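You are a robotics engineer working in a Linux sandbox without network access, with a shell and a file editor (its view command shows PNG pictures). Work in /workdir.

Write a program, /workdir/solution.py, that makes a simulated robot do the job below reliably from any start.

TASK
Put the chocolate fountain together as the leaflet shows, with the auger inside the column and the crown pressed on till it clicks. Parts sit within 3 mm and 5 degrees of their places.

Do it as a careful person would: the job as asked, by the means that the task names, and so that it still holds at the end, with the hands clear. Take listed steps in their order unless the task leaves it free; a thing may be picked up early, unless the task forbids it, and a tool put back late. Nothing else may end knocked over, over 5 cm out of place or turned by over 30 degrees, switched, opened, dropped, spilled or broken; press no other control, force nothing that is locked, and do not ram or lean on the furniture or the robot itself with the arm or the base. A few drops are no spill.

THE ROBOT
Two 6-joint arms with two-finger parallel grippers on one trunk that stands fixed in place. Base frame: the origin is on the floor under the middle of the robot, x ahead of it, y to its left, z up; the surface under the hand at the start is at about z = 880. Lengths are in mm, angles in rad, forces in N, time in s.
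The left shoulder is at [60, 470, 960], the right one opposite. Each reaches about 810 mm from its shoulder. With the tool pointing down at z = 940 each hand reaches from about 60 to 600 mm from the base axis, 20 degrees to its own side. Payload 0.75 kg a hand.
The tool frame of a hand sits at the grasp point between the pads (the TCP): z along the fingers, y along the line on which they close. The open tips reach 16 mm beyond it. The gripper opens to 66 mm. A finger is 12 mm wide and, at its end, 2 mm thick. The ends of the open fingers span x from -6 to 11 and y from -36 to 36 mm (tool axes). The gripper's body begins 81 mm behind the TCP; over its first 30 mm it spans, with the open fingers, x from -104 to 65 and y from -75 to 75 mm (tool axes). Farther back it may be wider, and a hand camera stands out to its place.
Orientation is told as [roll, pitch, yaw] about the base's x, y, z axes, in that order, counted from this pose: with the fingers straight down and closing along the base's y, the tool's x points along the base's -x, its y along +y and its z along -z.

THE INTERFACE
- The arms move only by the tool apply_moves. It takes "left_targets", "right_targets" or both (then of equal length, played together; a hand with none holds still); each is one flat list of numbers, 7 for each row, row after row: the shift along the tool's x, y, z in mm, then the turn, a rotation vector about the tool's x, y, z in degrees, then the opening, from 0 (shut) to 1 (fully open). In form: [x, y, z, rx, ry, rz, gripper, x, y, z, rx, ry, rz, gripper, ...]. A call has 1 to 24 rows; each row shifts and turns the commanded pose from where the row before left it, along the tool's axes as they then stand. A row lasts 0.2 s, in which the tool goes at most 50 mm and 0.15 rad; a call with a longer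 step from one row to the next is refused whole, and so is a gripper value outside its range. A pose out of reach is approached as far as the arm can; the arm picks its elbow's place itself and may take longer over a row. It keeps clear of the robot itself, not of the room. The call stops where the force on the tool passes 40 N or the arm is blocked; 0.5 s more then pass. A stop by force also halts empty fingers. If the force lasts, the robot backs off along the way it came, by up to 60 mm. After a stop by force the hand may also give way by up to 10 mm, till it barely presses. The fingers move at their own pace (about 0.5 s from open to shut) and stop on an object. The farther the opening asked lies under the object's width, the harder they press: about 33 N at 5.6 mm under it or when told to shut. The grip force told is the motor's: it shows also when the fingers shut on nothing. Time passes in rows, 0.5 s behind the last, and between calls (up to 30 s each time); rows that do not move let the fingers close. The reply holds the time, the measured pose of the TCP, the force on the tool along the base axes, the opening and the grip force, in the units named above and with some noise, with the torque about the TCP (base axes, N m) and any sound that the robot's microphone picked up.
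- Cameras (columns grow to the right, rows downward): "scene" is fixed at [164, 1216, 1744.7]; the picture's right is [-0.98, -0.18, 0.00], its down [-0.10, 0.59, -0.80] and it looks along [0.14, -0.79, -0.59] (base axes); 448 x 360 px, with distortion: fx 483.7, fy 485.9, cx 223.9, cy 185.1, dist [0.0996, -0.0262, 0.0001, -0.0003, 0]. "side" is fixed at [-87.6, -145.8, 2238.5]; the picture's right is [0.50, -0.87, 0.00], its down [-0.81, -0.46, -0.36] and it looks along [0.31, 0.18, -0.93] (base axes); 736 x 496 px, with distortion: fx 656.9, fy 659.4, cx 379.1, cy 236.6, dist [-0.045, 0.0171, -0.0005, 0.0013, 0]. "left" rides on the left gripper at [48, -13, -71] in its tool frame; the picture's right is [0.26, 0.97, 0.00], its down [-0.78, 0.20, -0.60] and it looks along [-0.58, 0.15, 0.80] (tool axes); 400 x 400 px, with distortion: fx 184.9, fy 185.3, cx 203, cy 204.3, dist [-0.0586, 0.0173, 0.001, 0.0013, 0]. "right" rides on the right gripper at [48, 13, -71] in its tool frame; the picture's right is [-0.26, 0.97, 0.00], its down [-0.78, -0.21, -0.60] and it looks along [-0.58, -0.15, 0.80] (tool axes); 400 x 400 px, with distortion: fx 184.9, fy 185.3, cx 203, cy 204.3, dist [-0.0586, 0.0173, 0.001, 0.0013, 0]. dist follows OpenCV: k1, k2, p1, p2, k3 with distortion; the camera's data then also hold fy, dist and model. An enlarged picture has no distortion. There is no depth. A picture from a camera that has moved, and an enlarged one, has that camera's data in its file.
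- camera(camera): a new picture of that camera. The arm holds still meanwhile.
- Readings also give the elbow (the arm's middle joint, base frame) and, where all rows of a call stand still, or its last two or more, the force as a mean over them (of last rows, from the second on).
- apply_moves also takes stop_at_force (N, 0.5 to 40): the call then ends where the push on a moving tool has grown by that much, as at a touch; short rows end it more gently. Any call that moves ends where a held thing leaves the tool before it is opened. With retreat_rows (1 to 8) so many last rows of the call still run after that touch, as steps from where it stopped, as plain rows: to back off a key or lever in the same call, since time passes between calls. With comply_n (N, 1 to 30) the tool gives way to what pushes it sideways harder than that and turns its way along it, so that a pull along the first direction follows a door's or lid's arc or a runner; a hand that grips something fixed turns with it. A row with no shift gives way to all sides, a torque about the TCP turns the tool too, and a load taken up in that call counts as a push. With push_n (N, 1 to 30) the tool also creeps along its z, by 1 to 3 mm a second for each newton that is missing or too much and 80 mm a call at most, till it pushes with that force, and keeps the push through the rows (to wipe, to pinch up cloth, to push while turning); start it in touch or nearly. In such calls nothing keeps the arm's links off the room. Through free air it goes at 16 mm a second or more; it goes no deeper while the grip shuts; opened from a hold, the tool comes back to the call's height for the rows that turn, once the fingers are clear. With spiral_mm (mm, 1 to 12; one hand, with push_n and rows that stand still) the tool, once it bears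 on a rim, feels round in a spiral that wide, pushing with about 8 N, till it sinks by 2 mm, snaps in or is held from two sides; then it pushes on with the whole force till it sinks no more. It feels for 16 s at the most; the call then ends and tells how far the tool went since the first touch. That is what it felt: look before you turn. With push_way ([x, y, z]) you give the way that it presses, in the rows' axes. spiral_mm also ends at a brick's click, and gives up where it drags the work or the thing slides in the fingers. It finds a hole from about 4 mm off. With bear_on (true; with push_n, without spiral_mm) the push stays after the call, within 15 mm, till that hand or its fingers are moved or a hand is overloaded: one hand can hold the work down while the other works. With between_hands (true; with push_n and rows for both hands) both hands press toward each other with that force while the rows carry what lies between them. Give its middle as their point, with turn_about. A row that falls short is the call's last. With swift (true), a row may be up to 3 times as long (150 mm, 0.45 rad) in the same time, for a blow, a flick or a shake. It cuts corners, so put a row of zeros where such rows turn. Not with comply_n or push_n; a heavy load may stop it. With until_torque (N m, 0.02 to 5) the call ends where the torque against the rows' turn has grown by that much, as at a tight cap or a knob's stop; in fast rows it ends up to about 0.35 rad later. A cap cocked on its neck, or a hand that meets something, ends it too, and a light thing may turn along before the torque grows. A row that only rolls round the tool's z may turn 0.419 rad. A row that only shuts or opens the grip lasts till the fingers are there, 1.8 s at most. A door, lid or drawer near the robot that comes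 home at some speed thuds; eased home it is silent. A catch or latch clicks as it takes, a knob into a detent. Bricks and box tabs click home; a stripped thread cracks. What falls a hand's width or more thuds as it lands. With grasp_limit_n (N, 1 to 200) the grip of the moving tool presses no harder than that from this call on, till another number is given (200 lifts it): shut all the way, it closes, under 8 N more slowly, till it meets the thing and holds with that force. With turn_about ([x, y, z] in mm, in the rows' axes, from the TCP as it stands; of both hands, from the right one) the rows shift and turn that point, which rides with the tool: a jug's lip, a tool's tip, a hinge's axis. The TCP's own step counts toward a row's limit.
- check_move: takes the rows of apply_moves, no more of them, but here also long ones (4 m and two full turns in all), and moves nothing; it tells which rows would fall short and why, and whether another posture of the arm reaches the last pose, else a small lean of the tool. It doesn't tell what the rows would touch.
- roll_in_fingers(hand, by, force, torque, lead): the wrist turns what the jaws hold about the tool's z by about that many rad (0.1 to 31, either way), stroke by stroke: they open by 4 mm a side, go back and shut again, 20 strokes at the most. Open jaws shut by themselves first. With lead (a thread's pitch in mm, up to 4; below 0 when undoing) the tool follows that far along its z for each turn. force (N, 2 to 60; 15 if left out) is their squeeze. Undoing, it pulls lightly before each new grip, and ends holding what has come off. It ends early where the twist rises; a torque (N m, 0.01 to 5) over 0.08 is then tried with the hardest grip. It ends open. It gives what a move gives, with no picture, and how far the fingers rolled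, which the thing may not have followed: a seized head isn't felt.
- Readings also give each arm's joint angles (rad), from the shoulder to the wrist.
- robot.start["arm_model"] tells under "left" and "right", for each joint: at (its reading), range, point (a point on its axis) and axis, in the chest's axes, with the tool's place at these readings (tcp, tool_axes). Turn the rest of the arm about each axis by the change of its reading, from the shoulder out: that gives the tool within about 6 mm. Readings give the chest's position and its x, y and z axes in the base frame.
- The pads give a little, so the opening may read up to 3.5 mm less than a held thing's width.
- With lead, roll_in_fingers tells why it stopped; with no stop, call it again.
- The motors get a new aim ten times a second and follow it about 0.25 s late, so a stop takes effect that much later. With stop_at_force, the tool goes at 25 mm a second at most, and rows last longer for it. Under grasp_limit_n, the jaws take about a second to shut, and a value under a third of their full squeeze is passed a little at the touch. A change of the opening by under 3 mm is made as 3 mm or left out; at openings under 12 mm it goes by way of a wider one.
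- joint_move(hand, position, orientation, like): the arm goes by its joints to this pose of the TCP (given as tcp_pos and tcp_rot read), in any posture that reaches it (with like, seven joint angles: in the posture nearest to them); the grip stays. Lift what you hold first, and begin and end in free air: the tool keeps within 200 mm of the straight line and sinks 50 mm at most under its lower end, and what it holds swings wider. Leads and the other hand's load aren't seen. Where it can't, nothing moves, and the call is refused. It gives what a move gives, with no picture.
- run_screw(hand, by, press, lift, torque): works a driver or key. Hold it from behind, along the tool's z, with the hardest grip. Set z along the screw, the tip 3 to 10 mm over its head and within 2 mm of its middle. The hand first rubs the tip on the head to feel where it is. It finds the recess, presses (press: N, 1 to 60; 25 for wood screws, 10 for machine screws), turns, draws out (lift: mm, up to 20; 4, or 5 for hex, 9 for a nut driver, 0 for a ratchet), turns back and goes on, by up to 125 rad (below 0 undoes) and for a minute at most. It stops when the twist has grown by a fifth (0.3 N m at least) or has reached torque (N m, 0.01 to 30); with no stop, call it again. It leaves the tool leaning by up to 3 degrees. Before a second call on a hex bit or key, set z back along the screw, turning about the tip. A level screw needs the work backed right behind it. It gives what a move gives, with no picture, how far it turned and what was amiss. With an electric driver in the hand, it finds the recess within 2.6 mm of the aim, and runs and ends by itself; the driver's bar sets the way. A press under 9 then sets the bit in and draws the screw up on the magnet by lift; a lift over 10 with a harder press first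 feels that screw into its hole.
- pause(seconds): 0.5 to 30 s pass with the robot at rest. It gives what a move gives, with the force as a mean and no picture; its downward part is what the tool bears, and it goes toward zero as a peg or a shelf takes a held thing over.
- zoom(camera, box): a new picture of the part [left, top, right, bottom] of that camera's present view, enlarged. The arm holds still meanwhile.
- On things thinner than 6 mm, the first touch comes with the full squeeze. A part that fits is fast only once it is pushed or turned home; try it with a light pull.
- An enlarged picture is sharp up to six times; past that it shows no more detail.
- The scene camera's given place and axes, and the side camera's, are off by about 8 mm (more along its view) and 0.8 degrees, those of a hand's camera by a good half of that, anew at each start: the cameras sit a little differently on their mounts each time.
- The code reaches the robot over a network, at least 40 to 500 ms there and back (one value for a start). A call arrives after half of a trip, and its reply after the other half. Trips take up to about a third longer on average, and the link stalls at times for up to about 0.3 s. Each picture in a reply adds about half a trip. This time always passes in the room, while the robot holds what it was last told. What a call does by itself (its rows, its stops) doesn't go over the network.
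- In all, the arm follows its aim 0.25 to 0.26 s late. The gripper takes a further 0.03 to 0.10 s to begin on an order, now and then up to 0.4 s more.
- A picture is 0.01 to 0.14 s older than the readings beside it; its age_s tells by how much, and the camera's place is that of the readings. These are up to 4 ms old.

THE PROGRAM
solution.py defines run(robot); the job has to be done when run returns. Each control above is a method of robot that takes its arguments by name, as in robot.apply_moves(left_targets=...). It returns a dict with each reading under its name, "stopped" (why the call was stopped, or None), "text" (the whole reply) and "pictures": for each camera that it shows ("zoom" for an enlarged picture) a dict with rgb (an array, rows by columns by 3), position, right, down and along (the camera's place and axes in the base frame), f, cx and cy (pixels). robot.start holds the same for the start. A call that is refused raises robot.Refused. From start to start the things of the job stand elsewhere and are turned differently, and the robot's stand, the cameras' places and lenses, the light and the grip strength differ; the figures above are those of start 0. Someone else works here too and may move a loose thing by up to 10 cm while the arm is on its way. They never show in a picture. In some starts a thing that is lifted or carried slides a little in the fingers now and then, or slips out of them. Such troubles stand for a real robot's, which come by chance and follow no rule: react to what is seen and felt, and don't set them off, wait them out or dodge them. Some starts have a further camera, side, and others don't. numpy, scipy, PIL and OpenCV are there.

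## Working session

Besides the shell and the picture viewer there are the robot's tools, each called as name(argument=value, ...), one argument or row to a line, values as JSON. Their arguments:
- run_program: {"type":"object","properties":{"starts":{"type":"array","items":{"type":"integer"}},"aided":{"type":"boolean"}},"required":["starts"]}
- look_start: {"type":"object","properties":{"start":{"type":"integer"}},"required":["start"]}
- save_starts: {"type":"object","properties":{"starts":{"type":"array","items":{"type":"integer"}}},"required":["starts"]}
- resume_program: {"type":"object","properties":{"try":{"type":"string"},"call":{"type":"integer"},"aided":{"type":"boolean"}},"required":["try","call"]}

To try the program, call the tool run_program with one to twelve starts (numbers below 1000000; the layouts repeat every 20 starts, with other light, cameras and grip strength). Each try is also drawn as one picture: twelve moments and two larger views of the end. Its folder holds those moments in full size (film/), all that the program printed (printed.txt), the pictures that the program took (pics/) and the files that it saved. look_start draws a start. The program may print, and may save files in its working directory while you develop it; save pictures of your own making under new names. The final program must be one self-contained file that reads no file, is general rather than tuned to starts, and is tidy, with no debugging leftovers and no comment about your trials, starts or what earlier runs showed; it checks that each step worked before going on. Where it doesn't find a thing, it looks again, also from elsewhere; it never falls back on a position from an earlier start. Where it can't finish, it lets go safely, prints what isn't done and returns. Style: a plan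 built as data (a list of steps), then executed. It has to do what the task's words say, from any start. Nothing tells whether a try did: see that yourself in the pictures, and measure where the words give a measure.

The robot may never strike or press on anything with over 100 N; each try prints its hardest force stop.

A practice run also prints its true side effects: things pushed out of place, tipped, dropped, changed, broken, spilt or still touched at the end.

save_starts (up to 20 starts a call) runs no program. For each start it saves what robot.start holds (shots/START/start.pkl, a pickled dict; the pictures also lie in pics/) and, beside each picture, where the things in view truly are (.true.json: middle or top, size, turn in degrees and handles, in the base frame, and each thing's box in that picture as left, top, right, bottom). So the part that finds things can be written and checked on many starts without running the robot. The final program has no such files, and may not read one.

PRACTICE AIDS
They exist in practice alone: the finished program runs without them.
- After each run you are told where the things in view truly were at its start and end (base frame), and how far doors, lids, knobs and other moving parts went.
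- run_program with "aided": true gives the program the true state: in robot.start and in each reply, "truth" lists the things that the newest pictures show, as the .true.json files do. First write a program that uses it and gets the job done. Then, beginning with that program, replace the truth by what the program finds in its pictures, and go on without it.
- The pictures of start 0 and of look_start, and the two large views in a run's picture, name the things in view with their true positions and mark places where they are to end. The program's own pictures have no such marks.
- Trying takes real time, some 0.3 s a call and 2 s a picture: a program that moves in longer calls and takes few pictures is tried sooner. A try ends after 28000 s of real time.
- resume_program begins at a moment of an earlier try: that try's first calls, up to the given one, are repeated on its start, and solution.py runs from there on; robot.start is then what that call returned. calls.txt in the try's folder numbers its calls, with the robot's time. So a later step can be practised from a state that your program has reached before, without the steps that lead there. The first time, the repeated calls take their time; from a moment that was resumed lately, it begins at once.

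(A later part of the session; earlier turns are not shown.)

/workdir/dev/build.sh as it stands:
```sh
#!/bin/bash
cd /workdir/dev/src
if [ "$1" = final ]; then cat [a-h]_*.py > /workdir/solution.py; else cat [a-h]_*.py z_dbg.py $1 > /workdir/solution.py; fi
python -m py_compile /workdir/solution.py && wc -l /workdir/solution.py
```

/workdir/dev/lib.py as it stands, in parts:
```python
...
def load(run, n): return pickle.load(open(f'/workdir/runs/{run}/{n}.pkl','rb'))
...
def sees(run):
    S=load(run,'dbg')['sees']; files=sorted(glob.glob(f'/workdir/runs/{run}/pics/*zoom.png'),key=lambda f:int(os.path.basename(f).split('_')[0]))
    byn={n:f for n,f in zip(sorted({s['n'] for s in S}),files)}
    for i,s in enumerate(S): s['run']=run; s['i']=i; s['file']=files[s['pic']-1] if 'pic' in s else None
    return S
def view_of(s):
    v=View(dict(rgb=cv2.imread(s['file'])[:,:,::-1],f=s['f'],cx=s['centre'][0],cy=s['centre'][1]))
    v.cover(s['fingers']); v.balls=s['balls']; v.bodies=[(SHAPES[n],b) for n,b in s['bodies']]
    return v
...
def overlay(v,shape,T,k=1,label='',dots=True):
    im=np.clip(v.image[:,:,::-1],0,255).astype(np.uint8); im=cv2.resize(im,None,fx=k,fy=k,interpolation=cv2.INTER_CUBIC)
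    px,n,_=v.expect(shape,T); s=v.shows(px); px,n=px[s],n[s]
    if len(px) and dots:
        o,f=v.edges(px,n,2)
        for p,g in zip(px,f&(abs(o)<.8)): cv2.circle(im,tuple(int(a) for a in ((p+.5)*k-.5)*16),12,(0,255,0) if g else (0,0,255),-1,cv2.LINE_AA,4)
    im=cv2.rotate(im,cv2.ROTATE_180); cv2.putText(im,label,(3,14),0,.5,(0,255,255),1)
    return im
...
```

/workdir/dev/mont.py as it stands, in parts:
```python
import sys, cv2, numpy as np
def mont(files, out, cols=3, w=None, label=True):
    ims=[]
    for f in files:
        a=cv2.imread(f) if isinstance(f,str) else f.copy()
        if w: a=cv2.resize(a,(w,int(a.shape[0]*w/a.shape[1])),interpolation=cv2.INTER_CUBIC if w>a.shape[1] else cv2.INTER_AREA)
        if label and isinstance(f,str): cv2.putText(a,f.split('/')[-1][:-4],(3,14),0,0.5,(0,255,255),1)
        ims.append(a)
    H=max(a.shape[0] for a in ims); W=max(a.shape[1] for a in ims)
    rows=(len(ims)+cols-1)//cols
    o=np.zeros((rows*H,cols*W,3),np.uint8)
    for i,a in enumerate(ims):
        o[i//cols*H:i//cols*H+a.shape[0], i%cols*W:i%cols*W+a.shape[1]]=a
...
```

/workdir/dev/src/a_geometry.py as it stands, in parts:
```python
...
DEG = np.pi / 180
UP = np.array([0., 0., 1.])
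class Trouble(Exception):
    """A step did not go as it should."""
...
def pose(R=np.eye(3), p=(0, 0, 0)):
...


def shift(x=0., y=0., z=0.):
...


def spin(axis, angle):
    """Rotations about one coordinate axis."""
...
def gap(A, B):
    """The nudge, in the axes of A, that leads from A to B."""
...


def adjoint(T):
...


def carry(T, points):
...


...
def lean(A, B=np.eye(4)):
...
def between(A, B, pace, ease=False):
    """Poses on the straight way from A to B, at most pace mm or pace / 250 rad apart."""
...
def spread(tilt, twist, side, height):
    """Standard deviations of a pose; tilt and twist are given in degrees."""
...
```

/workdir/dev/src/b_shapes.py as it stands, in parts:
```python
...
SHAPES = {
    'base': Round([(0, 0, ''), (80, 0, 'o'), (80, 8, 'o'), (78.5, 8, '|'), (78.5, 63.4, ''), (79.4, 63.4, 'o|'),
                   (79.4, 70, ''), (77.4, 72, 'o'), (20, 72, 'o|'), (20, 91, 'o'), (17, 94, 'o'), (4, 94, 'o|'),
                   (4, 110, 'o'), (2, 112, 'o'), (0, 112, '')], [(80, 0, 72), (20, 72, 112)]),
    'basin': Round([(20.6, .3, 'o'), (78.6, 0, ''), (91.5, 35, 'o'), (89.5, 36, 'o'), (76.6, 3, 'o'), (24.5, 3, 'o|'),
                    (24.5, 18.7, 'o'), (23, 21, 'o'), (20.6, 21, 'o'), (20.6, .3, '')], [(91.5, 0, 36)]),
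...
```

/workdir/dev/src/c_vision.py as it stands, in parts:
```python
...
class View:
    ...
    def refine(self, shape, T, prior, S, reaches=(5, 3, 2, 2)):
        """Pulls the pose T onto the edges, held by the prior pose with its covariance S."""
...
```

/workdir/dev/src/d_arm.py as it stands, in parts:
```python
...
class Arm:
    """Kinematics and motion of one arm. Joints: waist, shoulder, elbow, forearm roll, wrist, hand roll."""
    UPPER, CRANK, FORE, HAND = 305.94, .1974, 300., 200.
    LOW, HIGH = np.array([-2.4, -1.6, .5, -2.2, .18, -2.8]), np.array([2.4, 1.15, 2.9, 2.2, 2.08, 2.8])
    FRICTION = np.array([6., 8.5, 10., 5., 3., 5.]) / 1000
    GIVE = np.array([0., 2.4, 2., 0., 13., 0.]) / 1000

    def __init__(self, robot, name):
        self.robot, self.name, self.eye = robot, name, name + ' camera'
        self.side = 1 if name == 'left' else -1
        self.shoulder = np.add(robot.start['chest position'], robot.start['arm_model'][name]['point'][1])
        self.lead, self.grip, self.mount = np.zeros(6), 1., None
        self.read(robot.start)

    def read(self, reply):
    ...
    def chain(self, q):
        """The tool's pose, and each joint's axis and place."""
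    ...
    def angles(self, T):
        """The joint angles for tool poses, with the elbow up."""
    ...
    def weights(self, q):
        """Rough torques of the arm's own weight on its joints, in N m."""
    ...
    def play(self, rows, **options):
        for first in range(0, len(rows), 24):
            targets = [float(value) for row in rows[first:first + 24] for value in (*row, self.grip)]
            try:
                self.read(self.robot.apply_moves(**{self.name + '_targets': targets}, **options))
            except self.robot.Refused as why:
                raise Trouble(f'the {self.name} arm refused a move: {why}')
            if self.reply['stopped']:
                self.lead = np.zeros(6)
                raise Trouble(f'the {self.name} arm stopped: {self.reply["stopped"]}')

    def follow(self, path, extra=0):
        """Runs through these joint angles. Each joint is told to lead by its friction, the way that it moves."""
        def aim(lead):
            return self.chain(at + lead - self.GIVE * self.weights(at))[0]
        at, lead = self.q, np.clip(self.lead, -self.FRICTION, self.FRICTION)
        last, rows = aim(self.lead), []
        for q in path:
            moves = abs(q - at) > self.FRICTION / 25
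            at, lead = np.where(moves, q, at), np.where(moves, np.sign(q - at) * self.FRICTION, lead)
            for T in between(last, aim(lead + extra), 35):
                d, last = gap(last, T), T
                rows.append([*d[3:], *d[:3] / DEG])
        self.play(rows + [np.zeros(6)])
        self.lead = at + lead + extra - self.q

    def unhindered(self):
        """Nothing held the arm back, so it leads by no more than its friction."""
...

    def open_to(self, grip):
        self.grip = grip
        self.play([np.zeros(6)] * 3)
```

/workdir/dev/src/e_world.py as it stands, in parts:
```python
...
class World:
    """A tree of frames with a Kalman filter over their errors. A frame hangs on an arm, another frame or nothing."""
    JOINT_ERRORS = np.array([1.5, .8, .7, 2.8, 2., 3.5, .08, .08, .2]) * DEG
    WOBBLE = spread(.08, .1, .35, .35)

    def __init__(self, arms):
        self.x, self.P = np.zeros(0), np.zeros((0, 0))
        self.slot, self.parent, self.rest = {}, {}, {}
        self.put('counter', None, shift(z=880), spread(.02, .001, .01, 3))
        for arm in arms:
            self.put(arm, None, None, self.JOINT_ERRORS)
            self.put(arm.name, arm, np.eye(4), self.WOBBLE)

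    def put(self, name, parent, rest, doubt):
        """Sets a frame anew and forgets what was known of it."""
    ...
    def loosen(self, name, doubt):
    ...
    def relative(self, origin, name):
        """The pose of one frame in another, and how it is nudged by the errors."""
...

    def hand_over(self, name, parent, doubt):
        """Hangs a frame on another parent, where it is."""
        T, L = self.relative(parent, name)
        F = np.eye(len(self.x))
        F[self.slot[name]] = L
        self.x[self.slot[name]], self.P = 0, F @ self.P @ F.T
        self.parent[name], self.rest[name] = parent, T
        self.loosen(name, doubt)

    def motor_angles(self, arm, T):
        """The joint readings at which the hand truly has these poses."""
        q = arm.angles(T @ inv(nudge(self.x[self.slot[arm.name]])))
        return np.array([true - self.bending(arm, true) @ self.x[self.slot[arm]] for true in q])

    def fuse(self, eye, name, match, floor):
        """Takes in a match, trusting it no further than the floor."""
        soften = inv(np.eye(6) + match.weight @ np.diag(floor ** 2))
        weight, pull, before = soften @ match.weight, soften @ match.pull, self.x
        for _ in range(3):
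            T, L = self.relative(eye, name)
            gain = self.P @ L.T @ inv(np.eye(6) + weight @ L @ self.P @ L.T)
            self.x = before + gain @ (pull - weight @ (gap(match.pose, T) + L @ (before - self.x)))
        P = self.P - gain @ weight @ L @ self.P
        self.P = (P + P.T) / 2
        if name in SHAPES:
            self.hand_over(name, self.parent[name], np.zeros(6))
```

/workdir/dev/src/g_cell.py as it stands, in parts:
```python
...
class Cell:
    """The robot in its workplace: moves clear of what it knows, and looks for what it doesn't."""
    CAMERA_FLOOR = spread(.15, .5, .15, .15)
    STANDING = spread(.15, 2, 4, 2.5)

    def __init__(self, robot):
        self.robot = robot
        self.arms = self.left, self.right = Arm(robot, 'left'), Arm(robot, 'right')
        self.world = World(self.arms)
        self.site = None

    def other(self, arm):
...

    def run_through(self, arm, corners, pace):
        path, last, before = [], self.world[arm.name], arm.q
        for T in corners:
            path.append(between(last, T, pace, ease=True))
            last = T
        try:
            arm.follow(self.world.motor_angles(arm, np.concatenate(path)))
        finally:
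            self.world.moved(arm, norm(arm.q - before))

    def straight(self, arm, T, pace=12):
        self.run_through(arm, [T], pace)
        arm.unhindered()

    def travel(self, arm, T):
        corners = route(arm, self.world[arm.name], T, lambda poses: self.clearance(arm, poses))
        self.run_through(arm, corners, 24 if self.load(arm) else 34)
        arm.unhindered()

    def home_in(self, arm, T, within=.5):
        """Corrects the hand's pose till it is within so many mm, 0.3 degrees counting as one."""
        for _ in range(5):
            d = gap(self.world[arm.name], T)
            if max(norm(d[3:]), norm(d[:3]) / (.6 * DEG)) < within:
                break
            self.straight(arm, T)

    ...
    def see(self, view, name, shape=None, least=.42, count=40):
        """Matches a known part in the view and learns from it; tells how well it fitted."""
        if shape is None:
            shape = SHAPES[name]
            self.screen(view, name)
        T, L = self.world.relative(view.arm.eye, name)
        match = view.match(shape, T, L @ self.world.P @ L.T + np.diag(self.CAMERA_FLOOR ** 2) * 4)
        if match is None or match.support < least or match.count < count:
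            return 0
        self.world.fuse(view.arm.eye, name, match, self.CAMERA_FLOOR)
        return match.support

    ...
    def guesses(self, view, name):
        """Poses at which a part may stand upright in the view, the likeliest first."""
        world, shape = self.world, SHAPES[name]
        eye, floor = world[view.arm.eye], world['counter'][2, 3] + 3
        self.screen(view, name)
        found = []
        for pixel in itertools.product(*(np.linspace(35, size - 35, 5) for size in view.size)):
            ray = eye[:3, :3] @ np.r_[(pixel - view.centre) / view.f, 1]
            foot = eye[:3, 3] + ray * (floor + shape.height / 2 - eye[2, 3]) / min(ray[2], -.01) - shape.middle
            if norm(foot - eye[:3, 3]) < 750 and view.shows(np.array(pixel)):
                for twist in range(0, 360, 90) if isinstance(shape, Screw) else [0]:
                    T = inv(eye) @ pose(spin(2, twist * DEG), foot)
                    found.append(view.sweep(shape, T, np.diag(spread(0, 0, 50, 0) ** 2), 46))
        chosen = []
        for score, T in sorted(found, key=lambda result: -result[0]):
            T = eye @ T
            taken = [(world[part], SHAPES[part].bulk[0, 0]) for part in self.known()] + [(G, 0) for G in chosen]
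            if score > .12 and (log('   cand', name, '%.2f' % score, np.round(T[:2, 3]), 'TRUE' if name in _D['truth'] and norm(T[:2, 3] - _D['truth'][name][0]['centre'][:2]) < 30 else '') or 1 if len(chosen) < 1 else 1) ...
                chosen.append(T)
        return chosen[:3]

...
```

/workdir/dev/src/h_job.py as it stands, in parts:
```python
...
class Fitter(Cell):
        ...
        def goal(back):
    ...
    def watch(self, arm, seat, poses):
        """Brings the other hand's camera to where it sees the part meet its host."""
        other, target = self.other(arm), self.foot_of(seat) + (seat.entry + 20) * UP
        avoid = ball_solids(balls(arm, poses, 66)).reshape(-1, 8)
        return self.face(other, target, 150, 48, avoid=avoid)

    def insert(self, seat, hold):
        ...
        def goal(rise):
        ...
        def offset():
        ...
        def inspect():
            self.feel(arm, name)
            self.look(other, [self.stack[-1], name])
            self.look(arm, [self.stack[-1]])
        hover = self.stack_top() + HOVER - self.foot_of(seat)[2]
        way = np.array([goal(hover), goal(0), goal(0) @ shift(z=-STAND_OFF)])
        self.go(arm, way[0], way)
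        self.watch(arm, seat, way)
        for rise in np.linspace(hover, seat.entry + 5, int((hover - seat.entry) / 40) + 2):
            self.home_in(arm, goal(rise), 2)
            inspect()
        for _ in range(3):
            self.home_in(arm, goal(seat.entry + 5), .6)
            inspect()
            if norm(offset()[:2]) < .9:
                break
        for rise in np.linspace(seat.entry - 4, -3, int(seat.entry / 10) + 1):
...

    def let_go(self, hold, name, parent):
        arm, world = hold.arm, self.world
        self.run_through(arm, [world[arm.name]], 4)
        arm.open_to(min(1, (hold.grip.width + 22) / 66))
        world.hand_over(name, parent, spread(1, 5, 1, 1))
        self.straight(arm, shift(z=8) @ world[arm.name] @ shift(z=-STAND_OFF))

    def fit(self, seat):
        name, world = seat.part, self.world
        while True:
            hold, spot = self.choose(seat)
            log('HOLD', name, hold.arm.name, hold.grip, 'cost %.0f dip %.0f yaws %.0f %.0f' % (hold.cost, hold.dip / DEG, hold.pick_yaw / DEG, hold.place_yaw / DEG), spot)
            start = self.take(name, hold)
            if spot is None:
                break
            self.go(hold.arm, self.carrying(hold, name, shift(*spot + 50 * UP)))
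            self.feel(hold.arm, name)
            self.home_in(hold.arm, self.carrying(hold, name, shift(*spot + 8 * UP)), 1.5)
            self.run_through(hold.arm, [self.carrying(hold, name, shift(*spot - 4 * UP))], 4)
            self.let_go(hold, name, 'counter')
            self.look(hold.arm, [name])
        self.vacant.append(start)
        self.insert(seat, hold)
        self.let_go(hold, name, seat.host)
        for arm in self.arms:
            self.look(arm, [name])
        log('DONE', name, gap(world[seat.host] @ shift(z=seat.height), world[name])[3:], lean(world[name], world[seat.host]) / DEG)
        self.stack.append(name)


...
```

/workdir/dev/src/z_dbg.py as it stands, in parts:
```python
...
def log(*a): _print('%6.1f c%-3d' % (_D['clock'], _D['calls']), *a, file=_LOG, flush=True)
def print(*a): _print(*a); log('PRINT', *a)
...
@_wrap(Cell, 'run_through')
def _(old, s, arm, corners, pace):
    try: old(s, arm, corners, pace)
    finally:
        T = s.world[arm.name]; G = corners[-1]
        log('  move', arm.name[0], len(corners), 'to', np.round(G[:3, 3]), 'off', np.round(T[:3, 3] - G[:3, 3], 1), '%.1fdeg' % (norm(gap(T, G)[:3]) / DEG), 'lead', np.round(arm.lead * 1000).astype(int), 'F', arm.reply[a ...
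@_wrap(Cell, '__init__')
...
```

```bash
cd /workdir/dev; cat > t8.py <<'EOF'
from lib import *
for run in ('009_start1','009_start15','009_start6'):
    D=load(run,'play'); print(run)
    for mode in ('r1','r3','r6','d6','d12'):
        R=[d for d in D if d[0]==mode][1:]; b,c,qa,q=(np.array([r[i] for r in R])*1e3 for i in (1,2,3,4)); lead=c-q; dq=q-qa; dc=c-b
        s=''
        for j in range(6):
            if mode[0]=='r':
                for sg in (1,-1):
                    m=(sg*dc[:,j]>8)&(sg*dq[:,j]>1.2); s+='%5.1f±%.1f(%d) '%(lead[m,j].mean(),lead[m,j].std(),m.sum()) if m.any() else '      -      '
            else: s+='%5.1f±%.1f                 '%(lead[:,j].mean(),lead[:,j].std())
            s+='|'
        print('%-3s'%mode,s)
D=load('009_start15','play')
for d in D[32:44]: print(' | '.join('%5.1f %5.1f %5.1f'%(1e3*(d[2][j]-d[1][j]),1e3*(d[4][j]-d[3][j]),1e3*(d[2][j]-d[4][j])) for j in range(6)))
EOF
python t8.py 2>&1 | grep -v -i warn
```

```text
009_start1
r1    3.6±1.0(7)  -5.9±1.6(7) | -3.9±2.1(5) -25.7±1.7(5) | -2.8±2.2(6) -21.0±1.5(4) |  4.4±3.9(6)  -0.6±3.1(6) | -5.2±1.7(5)  -6.9±4.3(6) |  0.9±5.5(5)  -9.4±3.2(4) |
r3    2.7±1.1(7)  -5.7±0.8(7) | -4.8±1.2(6) -25.6±1.1(5) | -5.2±2.2(6) -21.1±2.0(6) |  3.6±3.0(6)  -2.3±3.6(7) | -3.3±1.4(3)  -8.6±2.9(3) |  0.9±5.5(5)  -4.6±1.5(5) |
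r6    4.4±1.1(6)  -4.6±1.5(5) | -5.1±1.5(6) -26.2±1.7(7) | -2.7±0.8(7) -17.1±2.8(6) | -0.4±3.9(4)  -3.7±0.8(3) | -8.9±2.1(3)  -5.5±1.3(3) |  2.9±2.8(3)   0.5±7.1(2) |
d6   -1.5±1.7                 |-14.6±2.3                 |-15.9±2.0                 |  1.2±3.0                 | -4.9±2.6                 | -4.5±4.1                 |
d12  -0.5±1.6                 |-14.9±1.8                 |-10.8±3.3                 | -0.6±5.5                 | -9.8±4.6                 | -2.5±4.7                 |
009_start15
r1    4.6±1.6(6)  -7.3±1.2(6) | -7.4±1.4(5) -27.3±1.6(5) | -0.3±2.7(6) -19.5±2.0(5) |  4.9±3.6(6)  -0.7±4.7(6) | -3.0±4.1(6)  -7.8±1.5(6) | -1.0±2.4(5)  -8.7±4.4(5) |
r3    4.7±1.7(5)  -5.4±1.0(7) | -7.7±1.5(6) -29.2±1.1(5) | -1.6±3.2(6) -18.3±2.3(6) | -0.1±4.9(7)  -2.5±5.1(7) | -0.9±2.2(4)  -7.3±2.0(3) |  3.4±3.2(5)  -3.5±2.8(5) |
r6    3.2±1.8(6)  -7.0±0.3(5) | -7.2±0.8(6) -27.2±1.3(7) | -2.0±2.1(7) -18.2±0.4(6) |  5.3±3.5(4)   0.9±2.8(4) | -5.8±1.3(4)  -7.3±2.6(4) | -5.2±2.3(4)  -6.4±4.7(4) |
d6   -3.9±2.2                 |-16.7±2.2                 |-15.1±1.8                 |  7.0±6.5                 | -2.5±2.4                 |-11.1±5.4                 |
d12  -4.3±2.0                 |-14.9±1.9                 |-14.6±2.0                 |  5.8±7.4                 | -3.8±3.3                 |-11.0±6.3                 |
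009_start6
r1    5.1±1.3(7)  -1.7±2.2(7) | -4.3±1.9(5) -25.3±1.2(5) |  0.1±2.4(6) -14.7±0.9(4) |  1.5±6.6(6)   2.3±3.2(6) | -6.3±2.2(5)  -9.8±4.1(6) |  4.3±2.6(3)  -9.2±2.3(3) |
r3    6.1±1.2(7)  -1.9±0.9(7) | -5.9±1.1(6) -25.9±1.7(5) | -0.4±4.1(6) -15.4±1.5(6) |  2.1±3.4(7)  -1.0±2.9(7) | -5.7±1.3(4) -10.8±1.4(3) | -0.4±4.6(5)  -4.8±3.1(5) |
r6    5.8±1.2(6)  -1.9±1.1(5) | -5.7±1.4(6) -25.4±1.8(7) | -0.3±2.8(7) -12.2±3.1(6) |  3.9±8.2(3)   0.7±2.3(3) | -9.3±4.1(3) -11.8±6.7(4) | -2.3±1.5(4)  -3.5±5.1(4) |
d6    2.4±2.2                 |-15.4±2.0                 |-12.3±1.8                 | -2.2±7.5                 | -4.8±3.1                 | -3.0±6.3                 |
d12   3.9±1.6                 |-16.5±1.9                 | -9.4±3.0                 | -3.7±3.8                 | -6.4±3.4                 |  0.9±4.1                 |
 -2.2   0.9  -6.5 |   0.9   3.2 -10.8 |  -2.5  -1.9 -13.1 |  -0.1 -19.5   8.8 | -13.1   0.2 -11.5 |   0.9  14.5  -9.3
 16.5   7.0   2.9 | -32.2 -14.6 -28.5 |  28.8  13.6   2.1 |  11.2  14.9   5.1 |   9.4   4.4  -6.5 |  16.5  11.6  -4.4
-16.3  -6.5  -6.9 |  30.2  10.2  -8.5 | -27.9  -7.8 -18.0 | -13.7  -8.8   0.2 |   2.4  -0.5  -3.7 |   0.5  -0.9  -3.0
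 -1.4  -4.9  -3.5 | -30.7 -10.7 -28.5 |  -0.7  -4.9 -13.9 |   0.7  -3.0   3.9 |  -2.4   3.5  -9.5 |  -3.8  -2.6  -4.2
  0.4   1.0  -4.1 |  29.8   9.3  -8.1 |  27.0  17.5  -4.4 |  14.2  17.2   0.9 | -11.9 -17.5  -3.9 | -13.2 -17.9   0.5
 17.4  10.2   3.0 | -31.9 -12.1 -27.9 | -27.9 -13.9 -18.4 |   0.9  -1.6   3.4 |  11.3  11.0  -3.7 |  -1.1   9.0  -9.6
-14.1  -3.9  -7.2 |  30.7   8.9  -6.1 |  27.9  13.3  -3.8 |   0.7   6.6  -2.5 |   2.5   0.7  -1.8 |  14.2   9.9  -5.3
 16.9   6.7   3.0 | -26.9  -5.1 -28.0 | -27.3 -12.7 -18.4 |   1.0  -7.7   6.2 |   0.6   1.8  -3.1 | -11.6  -5.1 -11.8
-20.5  -9.9  -7.6 |  -1.6  -2.9 -26.7 |  28.8  12.3  -2.0 | -19.4 -10.8  -2.5 | -13.4 -10.7  -5.8 |  14.0   4.6  -2.3
  0.5  -0.6  -6.5 |  -1.9  -1.8 -26.8 | -30.7 -14.3 -18.3 |   2.9  -5.6   6.1 |  11.8  12.1  -6.1 |  -0.6   5.5  -8.5
 19.0   8.6   3.9 |  34.5  14.3  -6.6 |  -0.2  -1.4 -17.2 |  12.3  14.0   4.4 |   0.1  -5.8  -0.2 |   2.4   3.0  -9.1
-16.4  -5.8  -6.7 | -31.6 -13.3 -25.0 |  29.6  15.7  -3.3 | -11.6  -7.9   0.7 |   2.0   2.5  -0.7 | -16.2 -16.0  -9.3
```

```bash
cd /workdir/dev; cat > t9.py <<'EOF'
from lib import *
M=load('009_start15','dbg')['moves']
st=pickle.load(open('/workdir/shots/15/start.pkl','rb'))
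R=[r for h,_,r in M[4:]]
np.set_printoptions(precision=4)
for k in ('right_tcp_pos','right_tcp_rot','right_joint angles','right_elbow'): print(k,np.std([r[k] for r in R],0), R[0][k])
arm=Arm(types.SimpleNamespace(start=st),'left'); E=[]
for r in R: arm.read(r); E.append(arm.q-np.delete(r['left_joint angles'],2))
print(np.mean(E,0),np.std(E,0))
print(R[0]['left_joint angles'],arm.q, R[-1]['left_joint angles'])
EOF
python t9.py
```

```text
right_tcp_pos [0.2491 0.1773 0.1091] [329.2, -439.7, 1227.9]
right_tcp_rot [0.0009 0.0017 0.0004] [0.002, -0.607, 0.096]
right_joint angles [0.0014 0.0015 0.     0.0018 0.001  0.0018 0.0016] [0.122, -0.548, 0.0, 1.614, -0.012, 1.47, 0.021]
right_elbow [0.5302 0.     0.0482] [-45.0, -483.0, 1247.0]
[-1.634  -0.0029  0.0029  0.0397 -0.0008 -0.0549] [0.0077 0.0007 0.001  0.0161 0.0012 0.0157]
[0.819, 0.01, 0.0, 1.571, -0.023, 0.616, 0.023] [-0.8142  0.0035  1.5746  0.022   0.6247 -0.0309] [0.813, 0.007, 0.0, 1.573, -0.019, 0.625, 0.028]
```

```bash
cd /workdir/dev; cat >> t9.py <<'EOF'
for r in R[10:24]: print(r['clock'],r['right_tcp_pos'],r['right_tcp_rot'],r['right_joint angles'])
EOF
python t9.py | tail -14; grep -n "left_tcp_rot\|left_tcp_pos" /workdir/runs/009_start15/calls.txt | head -3; head -c 900 /workdir/runs/009_start15/calls.txt
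```

```text
28.0 [329.0, -439.9, 1227.9] [0.002, -0.607, 0.096] [0.12, -0.55, 0.0, 1.616, -0.012, 1.47, 0.021]
29.2 [329.0, -439.9, 1227.9] [0.002, -0.607, 0.096] [0.12, -0.55, 0.0, 1.616, -0.012, 1.47, 0.021]
30.4 [329.0, -439.9, 1227.9] [0.002, -0.607, 0.096] [0.12, -0.55, 0.0, 1.616, -0.012, 1.47, 0.021]
31.7 [328.9, -440.0, 1227.9] [0.002, -0.607, 0.096] [0.12, -0.55, 0.0, 1.616, -0.012, 1.47, 0.021]
32.9 [328.9, -440.0, 1227.9] [0.002, -0.607, 0.096] [0.12, -0.55, 0.0, 1.616, -0.012, 1.47, 0.021]
34.8 [328.9, -440.0, 1227.9] [0.002, -0.607, 0.096] [0.12, -0.55, 0.0, 1.616, -0.012, 1.47, 0.021]
36.5 [328.9, -440.0, 1227.9] [0.002, -0.607, 0.096] [0.12, -0.55, 0.0, 1.616, -0.012, 1.47, 0.021]
38.2 [328.8, -440.1, 1227.9] [0.002, -0.607, 0.096] [0.12, -0.55, 0.0, 1.616, -0.012, 1.47, 0.021]
39.8 [328.8, -440.1, 1227.9] [0.002, -0.607, 0.096] [0.12, -0.55, 0.0, 1.616, -0.012, 1.47, 0.021]
41.4 [328.8, -440.1, 1227.9] [0.002, -0.607, 0.096] [0.12, -0.55, 0.0, 1.616, -0.012, 1.47, 0.021]
43.1 [328.8, -440.1, 1227.9] [0.002, -0.607, 0.096] [0.12, -0.55, 0.0, 1.616, -0.012, 1.47, 0.019]
44.8 [328.8, -440.1, 1227.9] [0.002, -0.607, 0.096] [0.12, -0.55, 0.0, 1.616, -0.012, 1.47, 0.019]
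46.4 [328.7, -440.1, 1227.9] [0.002, -0.607, 0.096] [0.12, -0.55, 0.0, 1.616, -0.012, 1.47, 0.019]
48.1 [328.6, -440.1, 1228.0] [0.002, -0.607, 0.096] [0.12, -0.55, 0.0, 1.616, -0.012, 1.47, 0.019]
1 3.5 s apply_moves
2 8.2 s apply_moves
3 13.1 s apply_moves
4 14.4 s apply_moves
5 15.6 s apply_moves
6 16.9 s apply_moves
7 18.1 s apply_moves
8 19.3 s apply_moves
9 20.6 s apply_moves
10 21.8 s apply_moves
11 23.1 s apply_moves
12 24.3 s apply_moves
13 25.5 s apply_moves
14 26.8 s apply_moves
15 28.0 s apply_moves
16 29.2 s apply_moves
17 30.4 s apply_moves
18 31.7 s apply_moves
19 32.9 s apply_moves
20 34.8 s apply_moves
21 36.5 s apply_moves
22 38.2 s apply_moves
23 39.8 s apply_moves
24 41.4 s apply_moves
25 43.1 s apply_moves
26 44.8 s apply_moves
27 46.4 s apply_moves
28 48.1 s apply_moves
29 49.7 s apply_moves
30 51.4 s apply_moves
31 53.0 s apply_moves
32 54.7 s apply_moves
33 56.3 s apply_moves
34 57.9 s apply_moves
35 59.6 s apply_moves
36 61.8 s apply_moves
37 64.0 s apply_moves
38 66.2 s apply_moves
39 68.5 s apply_moves
40 70.7 s apply_moves
41 73.0 s apply_moves
42 75.2 s
```

```bash
cd /workdir/dev; cat > t10.py <<'EOF'
from lib import *
from scipy.optimize import least_squares
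st=pickle.load(open('/workdir/shots/15/start.pkl','rb')); arm=Arm(types.SimpleNamespace(start=st),'left')
for run in ('009_start1','009_start15','009_start6'):
    D=load(run,'play'); print(run)
    for mode in ('r1','r3','r6','d6','d12'):
        R=[d for d in D if d[0]==mode][1:]; b,c,qa,q=(np.array([r[i] for r in R]) for i in (1,2,3,4))
        def pred(p):
            return np.clip(qa,c-p[:6]-abs(p[6:]),c-p[:6]+abs(p[6:])) if mode[0]=='r' else c-p[:6]
        def res(p):
            return np.array([gap(a,b_) for a,b_ in zip(arm.chain(pred(p))[0],arm.chain(q)[0])])*[200,200,200,1,1,1]
        p0=np.r_[(c-q).mean(0),[.005,.01,.008,.003,.002,.003]]
        p=least_squares(lambda p:np.r_[res(p).ravel(),(p-p0)*20],p0,x_scale=.001).x
        print('%-3s'%mode,np.round(p*1e3,1),'rms rot(mrad)',res(p)[:,:3].std(0)*5,'pos',res(p)[:,3:].std(0))
EOF
python t10.py
```

```text
009_start1
r1  [ -0.9 -14.9 -11.5   0.3  -6.1  -1.7   4.9  11.5   8.4   1.1   1.1   5.3] rms rot(mrad) [1.6  3.87 2.26] pos [0.92 0.32 0.6 ]
r3  [ -1.9 -14.7 -14.3   3.2  -2.3  -4.2   4.9  10.    8.8   0.6   2.3   1.1] rms rot(mrad) [2.19 2.26 2.52] pos [0.47 0.54 0.38]
r6  [ -0.4 -16.5  -7.8  -0.7 -10.9  -2.8   5.2  10.8   8.5   0.8   0.9   1.3] rms rot(mrad) [2.3  2.66 1.8 ] pos [0.34 0.42 0.45]
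d6  [ -1.5 -14.6 -15.9   1.2  -4.8  -4.5   5.   10.    8.    3.    2.    3. ] rms rot(mrad) [2.51 2.46 2.3 ] pos [0.82 1.02 0.96]
d12 [ -0.4 -14.8 -10.8  -0.6  -9.8  -2.5   5.   10.    8.    3.    2.    3. ] rms rot(mrad) [3.41 4.97 1.38] pos [1.32 1.05 0.75]
009_start15
r1  [ -1.  -18.   -8.2   1.2  -6.3  -4.6   6.1  10.4   9.6   1.9   2.1   2.6] rms rot(mrad) [1.44 1.73 2.56] pos [0.36 0.43 0.48]
r3  [  0.1 -17.3 -12.3  -0.9  -1.9  -2.    5.8  10.4   9.    0.    0.8   1.7] rms rot(mrad) [1.88 2.14 2.51] pos [0.69 0.49 0.28]
r6  [ -1.4 -17.7  -8.    2.   -8.3  -6.4   5.2   9.8   8.6   0.    2.3   0.8] rms rot(mrad) [2.15 2.06 2.93] pos [0.51 0.71 0.43]
d6  [ -3.9 -16.7 -15.2   7.   -2.5 -11.1   5.   10.    8.    3.    2.    3. ] rms rot(mrad) [4.28 2.26 1.78] pos [0.67 1.42 0.86]
d12 [ -4.3 -14.9 -14.6   5.9  -3.8 -11.1   5.   10.    8.    3.    2.    3. ] rms rot(mrad) [4.94 3.87 1.97] pos [1.16 1.51 0.89]
009_start6
r1  [  1.4 -15.1  -7.1   1.9  -8.9  -4.3   4.4   9.7   8.6   2.3   2.2   2.3] rms rot(mrad) [2.19 2.34 2.17] pos [0.51 0.46 0.52]
r3  [  2.7 -15.9  -7.1  -0.8  -8.4  -1.5   4.2   9.2   8.3   0.2   1.4   0.3] rms rot(mrad) [1.91 2.84 1.97] pos [0.85 0.54 0.6 ]
r6  [  2.8 -15.1  -6.9  -2.4  -8.5  -0.7   4.1   9.6   7.7   1.7   0.5   2.7] rms rot(mrad) [2.47 3.12 2.96] pos [0.47 0.43 0.45]
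d6  [  2.4 -15.4 -12.3  -2.2  -4.8  -3.    5.   10.    8.    3.    2.    3. ] rms rot(mrad) [4.32 3.91 2.16] pos [1.04 1.28 0.81]
d12 [  3.9 -16.5  -9.4  -3.8  -6.4   0.9   5.   10.    8.    3.    2.    3. ] rms rot(mrad) [2.85 3.11 2.62] pos [0.94 1.04 0.58]
```

```bash
cd /workdir/dev; cat > t11.py <<'EOF'
from lib import *
ims=[]
for run,i in (('008_start15',16),('008_start1',16)):
    s=sees(run)[i]; v=view_of(s); sh=SHAPES['auger']; T=s['pose']; print(run,s['truth']['auger']['centre'])
    best=[]
    for k in np.arange(-3.5,3.6,.25):
        G=T@pose(spin(2,2*np.pi*k),(0,0,k*16.29)); mid=carry(G,sh.middle[None])[0]; up=T[:3,2]
        G=shift(*(mid*(-k*16.29)/(mid@up)))@G
        m=v.refine(sh,G,G,np.diag(spread(.15,10,4,2)**2)); best.append((m.support,k,m.pose))
    print(' '.join('%.2f:%.2f'%(k,a) for a,k,_ in best))
    b=max(best,key=lambda x:x[0]); print(b[1],norm((inv(T)@b[2])[:2,3]))
    ims+=[overlay(v,sh,T,1),overlay(v,sh,b[2],1)]
mont(ims,'/tmp/o.png',4,400)
EOF
python t11.py
```

```text
008_start15 [296.0, 175.0, 961.0]
-3.50:0.21 -3.25:0.24 -3.00:0.25 -2.75:0.22 -2.50:0.22 -2.25:0.23 -2.00:0.22 -1.75:0.24 -1.50:0.27 -1.25:0.30 -1.00:0.36 -0.75:0.34 -0.50:0.58 -0.25:0.65 0.00:0.78 0.25:0.65 0.50:0.58 0.75:0.46 1.00:0.32 1.25:0.24 1.50:0.25 1.75:0.22 2.00:0.22 2.25:0.24 2.50:0.23 2.75:0.20 3.00:0.21 3.25:0.19 3.50:0.18
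0.0 0.17986600074828585
008_start1 [303.0, 260.0, 961.0]
-3.50:0.17 -3.25:0.15 -3.00:0.19 -2.75:0.17 -2.50:0.16 -2.25:0.20 -2.00:0.20 -1.75:0.19 -1.50:0.22 -1.25:0.22 -1.00:0.26 -0.75:0.29 -0.50:0.56 -0.25:0.65 0.00:0.74 0.25:0.66 0.50:0.56 0.75:0.31 1.00:0.27 1.25:0.22 1.50:0.21 1.75:0.22 2.00:0.19 2.25:0.21 2.50:0.26 2.75:0.23 3.00:0.21 3.25:0.21 3.50:0.19
0.0 0.05255047218186759
```

View /tmp/o.png

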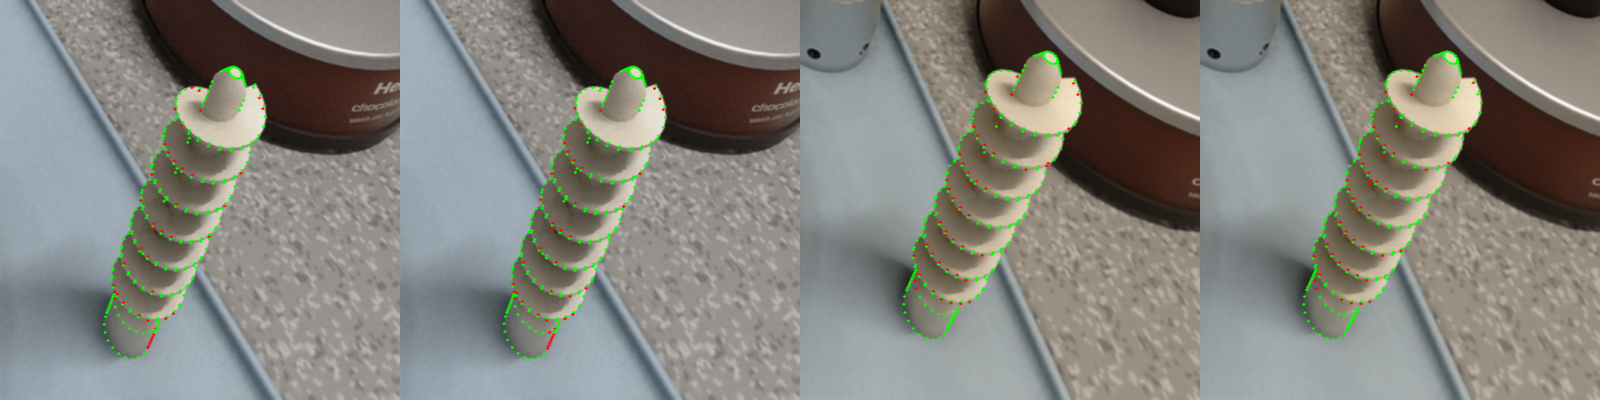

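```bash
cd /workdir/dev; cat > ed.py <<'EOF'
def sub(f,a,b):
    f='/workdir/dev/src/'+f; s=open(f).read(); assert s.count(a)==1,(f,s.count(a),a); open(f,'w').write(s.replace(a,b))
def cut(f,a,b,new):
    f='/workdir/dev/src/'+f; s=open(f).read(); i=s.index(a); j=s.index(b,i) if b else len(s); open(f,'w').write(s[:i]+new+s[j:])
EOF
python - <<'EOF'
from ed import *
sub('d_arm.py',"np.array([6., 8.5, 10., 5., 3., 5.])","np.array([5., 10., 8.5, 1.2, 1.5, 1.7])")
sub('d_arm.py',"""        self.lead, self.grip, self.mount = np.zeros(6), 1., None
        self.read(robot.start)
""","""        self.bias, self.grip, self.mount = np.zeros(6), 1., None
        self.read(robot.start)
        self.aim = self.balance(self.q)
""")
sub('d_arm.py',"self.lead = np.zeros(6)\n                raise","self.aim = self.balance(self.q)\n                raise")
cut('d_arm.py',"    def follow(","    def open_to",'''    def balance(self, q):
        """The aim at which the joints would rest at these angles if they had no friction."""
        return q + self.bias - self.GIVE * self.weights(q)

    def follow(self, path, extra=0, free=True):
        """Runs through these joint angles. Each joint is told to lead by its friction, the way that it moves.
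        In free air, what is left over at the end teaches the bias of the aims."""
        start = at = self.q
        side = np.clip((self.aim - self.balance(at)) / self.FRICTION, -1, 1)
        last, rows = self.chain(self.aim)[0], []
        for q in path:
            moves = abs(q - at) > self.FRICTION / 14
            at, side = np.where(moves, q, at), np.where(moves, np.sign(q - at), side)
            self.aim = self.balance(at) + side * self.FRICTION + extra
            for T in between(last, self.chain(self.aim)[0], 35):
                d, last = gap(last, T), T
                rows.append([*d[3:], *d[:3] / DEG])
        self.play(rows + [np.zeros(6)])
        if free:
            self.bias += (at - self.q) * min(.5 + 3 * norm(at - start), .9)

''')
cut('e_world.py',"    def hand_over(","    def motor_angles",'''    def hand_over(self, name, parent, doubt, twist=0.):
        """Hangs a frame on another parent, where it is but for a twist about its axis."""
        T, L = self.relative(parent, name)
        F = np.eye(len(self.x))
        F[self.slot[name]] = adjoint(pose(spin(2, -twist))) @ L
        self.x[self.slot[name]], self.P = 0, F @ self.P @ F.T
        self.parent[name], self.rest[name] = parent, T @ pose(spin(2, twist))
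        self.loosen(name, doubt)

''')
cut('e_world.py',"    def fuse(","\n\n\n",'''    def fuse(self, eye, name, match):
        """Takes in a match, trusting it no further than the models allow, least of all along the line of sight."""
        if name in SHAPES:
            self.hand_over(name, self.parent[name], np.zeros(6), gap(self.relative(eye, name)[0], match.pose)[2])
        depth = np.r_[0, 0, 0, inv(match.pose)[:3, 3]] * .005
        soften = inv(np.eye(6) + match.weight @ (np.diag(self.FLOOR ** 2) + np.outer(depth, depth)))
        weight, pull, before = soften @ match.weight, soften @ match.pull, self.x
        for _ in range(3):
            T, L = self.relative(eye, name)
            gain = self.P @ L.T @ inv(np.eye(6) + weight @ L @ self.P @ L.T)
            self.x = before + gain @ (pull - weight @ (gap(match.pose, T) + L @ (before - self.x)))
        P = self.P - gain @ weight @ L @ self.P
        self.P = (P + P.T) / 2''') if open('src/e_world.py').read().rstrip('\n')+'\n\n\n'==open('src/e_world.py').read() else print('END?')
sub('e_world.py',"    WOBBLE = spread(.08, .1, .35, .35)\n","    WOBBLE = spread(.12, .15, .6, .6)\n    FLOOR = spread(.2, .5, .15, .15)\n")
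sub('g_cell.py',"    CAMERA_FLOOR = spread(.15, .5, .15, .15)\n","")
sub('g_cell.py',"np.diag(self.CAMERA_FLOOR ** 2) * 4","np.diag(2 * self.world.FLOOR) ** 2")
sub('g_cell.py',"match, self.CAMERA_FLOOR)","match)")
sub('g_cell.py',"def run_through(self, arm, corners, pace):","def run_through(self, arm, corners, pace, **options):")
sub('g_cell.py',"np.concatenate(path)))","np.concatenate(path)), **options)")
sub('g_cell.py',"        self.run_through(arm, [T], pace)\n        arm.unhindered()\n","        self.run_through(arm, [T], pace)\n")
sub('g_cell.py',"else 34)\n        arm.unhindered()\n","else 34)\n")
sub('g_cell.py',"for _ in range(5):\n            d = gap","for _ in range(3):\n            d = gap")
cut('g_cell.py',"            if score > .12 and (log","        return chosen[:3]",'''            if score > .25 and all(norm(T[:2, 3] - G[:2, 3]) > radius + .7 * shape.radius for G, radius in taken):
                match = view.refine(shape, inv(eye) @ T, inv(eye) @ T, np.diag(spread(.5, 60, 10, 3) ** 2))
                log('   cand', name, '%.2f' % score, match and '%.2f %d' % match[:2], np.round(T[:2, 3]), 'TRUE' if name in _D['truth'] and norm(T[:2, 3] - _D['truth'][name][0]['centre'][:2]) < 30 else '')
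                if match and match.support > .25 and match.count > 80:
                    chosen.append(T)
''')
sub('z_dbg.py',"def _(old, s, arm, corners, pace):\n    try: old(s, arm, corners, pace)","def _(old, s, arm, corners, pace, **k):\n    try: old(s, arm, corners, pace, **k)")
sub('z_dbg.py',"'lead', np.round(arm.lead * 1000)","'bias', np.round(arm.bias * 1000)")
sub('h_job.py',"target, 150, 48, avoid","target, 150, 22, avoid")
sub('h_job.py',"(seat.entry + 20) * UP","(seat.entry + 10) * UP")
cut('h_job.py',"        for rise in np.linspace(hover, seat.entry + 5","    def let_go",'''        for rise in np.linspace(hover, seat.entry + 5, int((hover - seat.entry) / 40) + 2)[:-1]:
            self.home_in(arm, goal(rise), 2)
            inspect()
        for attempt in range(5):
            for _ in range(4):
                self.straight(arm, goal(seat.entry + 5), 6)
                inspect()
                log('   lined', offset(), lean(world[name], world[seat.host]) / DEG)
                if norm(offset()[:2]) < .8 and lean(world[name], world[seat.host]) < .8 * DEG:
                    break
            for rise in np.r_[seat.entry + np.array([2, -1, -4]), np.linspace(seat.entry - 8, -3, int(seat.entry / 8))]:
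                self.run_through(arm, [goal(rise)], 4, free=rise > seat.entry)
                log('   down', rise, offset())
                if offset()[2] > rise + 2.5:
                    break
            inspect()
            log('   seated?', offset(), lean(world[name], world[seat.host]) / DEG)
            if offset()[2] < 3 + 5 * (name == 'crown'):
                return
        raise Trouble(f'the {name} hangs up')

''')
sub('h_job.py',"self.run_through(arm, [world[arm.name]], 4)","self.run_through(arm, [world[arm.name]], 4, free=False)")
sub('h_job.py',"shift(*spot - 4 * UP))], 4)","shift(*spot - 4 * UP))], 4, free=False)")
sub('h_job.py',"        self.stack.append(name)\n","""        twist = gap(world[seat.host], world[name])[2]
        world.put(name, seat.host, pose(spin(2, twist), seat.height * UP), spread(1 if name == 'auger' else .15, 10, .35, .3))
        self.stack.append(name)
""")
EOF
tail -22 src/e_world.py; ./build.sh
```

```text
        self.loosen(name, doubt)

    def motor_angles(self, arm, T):
        """The joint readings at which the hand truly has these poses."""
        q = arm.angles(T @ inv(nudge(self.x[self.slot[arm.name]])))
        return np.array([true - self.bending(arm, true) @ self.x[self.slot[arm]] for true in q])

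    def fuse(self, eye, name, match):
        """Takes in a match, trusting it no further than the models allow, least of all along the line of sight."""
        if name in SHAPES:
            self.hand_over(name, self.parent[name], np.zeros(6), gap(self.relative(eye, name)[0], match.pose)[2])
        depth = np.r_[0, 0, 0, inv(match.pose)[:3, 3]] * .005
        soften = inv(np.eye(6) + match.weight @ (np.diag(self.FLOOR ** 2) + np.outer(depth, depth)))
        weight, pull, before = soften @ match.weight, soften @ match.pull, self.x
        for _ in range(3):
            T, L = self.relative(eye, name)
            gain = self.P @ L.T @ inv(np.eye(6) + weight @ L @ self.P @ L.T)
            self.x = before + gain @ (pull - weight @ (gap(match.pose, T) + L @ (before - self.x)))
        P = self.P - gain @ weight @ L @ self.P
        self.P = (P + P.T) / 2


1181 /workdir/solution.py
```

run_program(
  starts=[1,15],
  aided=true,
)

```text
start 1: the program ran to its end; ended at 37 s after 30 calls; force stops 0; side effects: none; picture: runs/010_start1/film.png
truly, at the start (base frame, mm): fountain base middle [390.0, 100.0, 936.0], turned -90.0 degrees; fountain basin middle [355.0, 400.0, 903.0], turned -90.0 degrees; fountain auger middle [303.0, 260.0, 961.0], turned -90.0 degrees; fountain column middle [435.0, 263.0, 971.0], turned -90.0 degrees; large fountain tier middle [377.0, -103.0, 903.0], turned -88.0 degrees; medium fountain tier middle [282.0, -215.0, 902.0], turned -88.0 degrees; small fountain tier middle [405.0, -250.0, 901.0], turned -88.0 degrees; fountain crown middle [260.0, -85.0, 899.0], turned -88.0 degrees; blue tray middle [337.0, -168.0, 886.0], turned -88.0 degrees; blue tray middle [363.0, 360.0, 891.0], turned -90.0 degrees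; leaflet middle [578.0, -165.0, 1013.0], turned -90.0 degrees
truly, at the end (base frame, mm): fountain base middle [390.0, 100.0, 936.0], turned -90.0 degrees; fountain basin middle [355.0, 400.0, 903.0], turned -90.0 degrees; fountain auger middle [303.0, 260.0, 961.0], turned -90.0 degrees; fountain column middle [435.0, 263.0, 971.0], turned -90.0 degrees; large fountain tier middle [377.0, -103.0, 903.0], turned -88.0 degrees; medium fountain tier middle [282.0, -215.0, 902.0], turned -88.0 degrees; small fountain tier middle [405.0, -250.0, 901.0], turned -88.0 degrees; fountain crown middle [260.0, -85.0, 899.0], turned -88.0 degrees; blue tray middle [337.0, -168.0, 886.0], turned -88.0 degrees; jar lid middle [550.0, -430.0, 972.0], turned -80.0 degrees; leaflet middle [578.0, -165.0, 1013.0], turned -90.0 degrees; blue tray middle [363.0, 360.0, 891.0], turned -90.0 degrees; popping corn jar middle [550.0, -430.0, 927.0], turned -80.0 degrees; kitchen scale tare button middle [514.0, 435.0, 899.0], slid to -0.0 (shut 0.0, open 2.0); ramekin middle [370.0, 660.0, 903.0], turned -90.0 degrees; fruit chew pouch middle [714.0, -234.0, 988.0], turned -93.0 degrees
truly, parts that move: kitchen scale tare button slides from 0 (shut) to 2 (open) mm: -0 at the start, -0 to -0 on the way, -0 at the end
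Traceback (most recent call last):
  File "solution.py", line 1175, in run
    try: _run(_Robot(robot))
         ~~~~^^^^^^^^^^^^^^^
  File "solution.py", line 1106, in run
    fitter.survey()
    ~~~~~~~~~~~~~^^
  File "solution.py", line 877, in survey
    raise Trouble(f'the {arm.name} camera does not show the fingers')
<run_path>.Trouble: the right camera does not show the fingers

cpu 1 calls 30 pics 9 clock 37

start 15: the program ran to its end; ended at 203 s after 173 calls; force stops 0; side effects: fountain basin is still touched; picture: runs/010_start15/film.png
truly, at the start (base frame, mm): fountain base middle [390.0, 0.0, 936.0], turned -90.0 degrees; fountain basin middle [352.0, 313.0, 903.0], turned -92.0 degrees; fountain auger middle [296.0, 175.0, 961.0], turned -92.0 degrees; fountain column middle [601.0, 191.0, 966.0], turned 172.0 degrees; large fountain tier middle [388.0, -200.0, 903.0], turned -92.0 degrees; medium fountain tier middle [287.0, -306.0, 902.0], turned -92.0 degrees; small fountain tier middle [407.0, -349.0, 901.0], turned -92.0 degrees; fountain crown middle [254.0, -190.0, 899.0], turned -75.0 degrees; blue tray middle [344.0, -263.0, 886.0], turned -92.0 degrees; leaflet middle [578.0, -265.0, 1013.0], turned -90.0 degrees; blue tray middle [359.0, 273.0, 891.0], turned -92.0 degrees; kitchen scale tare button middle [514.0, 335.0, 899.0], slid to -0.0 (shut 0.0, open 2.0); chopped peanut jar middle [728.0, -153.0, 1236.0], turned -90.0 degrees; jar lid middle [749.0, -143.0, 1045.0], turned -87.0 degrees; wafer pack middle [723.0, -241.0, 975.0], turned -93.0 degrees; wooden jar lid middle [728.0, -153.0, 1286.0], turned -90.0 degrees
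truly, at the end (base frame, mm): fountain base middle [390.0, 0.0, 936.0], turned -90.0 degrees; fountain basin middle [390.0, 0.0, 991.0], turned -114.0 degrees; fountain auger middle [296.0, 175.0, 961.0], turned -92.0 degrees; fountain column middle [601.0, 191.0, 966.0], turned 172.0 degrees; large fountain tier middle [388.0, -200.0, 903.0], turned -92.0 degrees; medium fountain tier middle [287.0, -306.0, 902.0], turned -92.0 degrees; small fountain tier middle [407.0, -349.0, 901.0], turned -92.0 degrees; fountain crown middle [254.0, -190.0, 899.0], turned -75.0 degrees; blue tray middle [344.0, -263.0, 886.0], turned -92.0 degrees; leaflet middle [578.0, -265.0, 1013.0], turned -90.0 degrees; blue tray middle [359.0, 273.0, 891.0], turned -92.0 degrees; cracker bag middle [727.0, 52.0, 994.0], turned -90.0 degrees; peanut butter jar middle [748.0, -62.0, 990.0], turned -90.0 degrees; jar lid middle [748.0, -62.0, 1044.0], turned -90.0 degrees; kitchen scale tare button middle [514.0, 335.0, 899.0], slid to -0.0 (shut 0.0, open 2.0); cracker bag middle [753.0, 131.0, 989.0], turned -85.0 degrees
truly, parts that move: kitchen scale tare button slides from 0 (shut) to 2 (open) mm: -0 at the start, -0 to -0 on the way, -0 at the end; nut mill crank turns from 0 (shut) to 360 (open) degrees: 0 at the start, 0 to 0 on the way, 0 at the end
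Traceback (most recent call last):
  File "solution.py", line 1175, in run
    try: _run(_Robot(robot))
         ~~~~^^^^^^^^^^^^^^^
  File "solution.py", line 1108, in run
    fitter.fit(seat)
    ~~~~~~~~~~^^^^^^
  File "solution.py", line 1082, in fit
    self.insert(seat, hold)
    ~~~~~~~~~~~^^^^^^^^^^^^
  File "solution.py", line 1058, in insert
    raise Trouble(f'the {name} hangs up')
<run_path>.Trouble: the basin hangs up

cpu 18 calls 173 pics 109 clock 201
```

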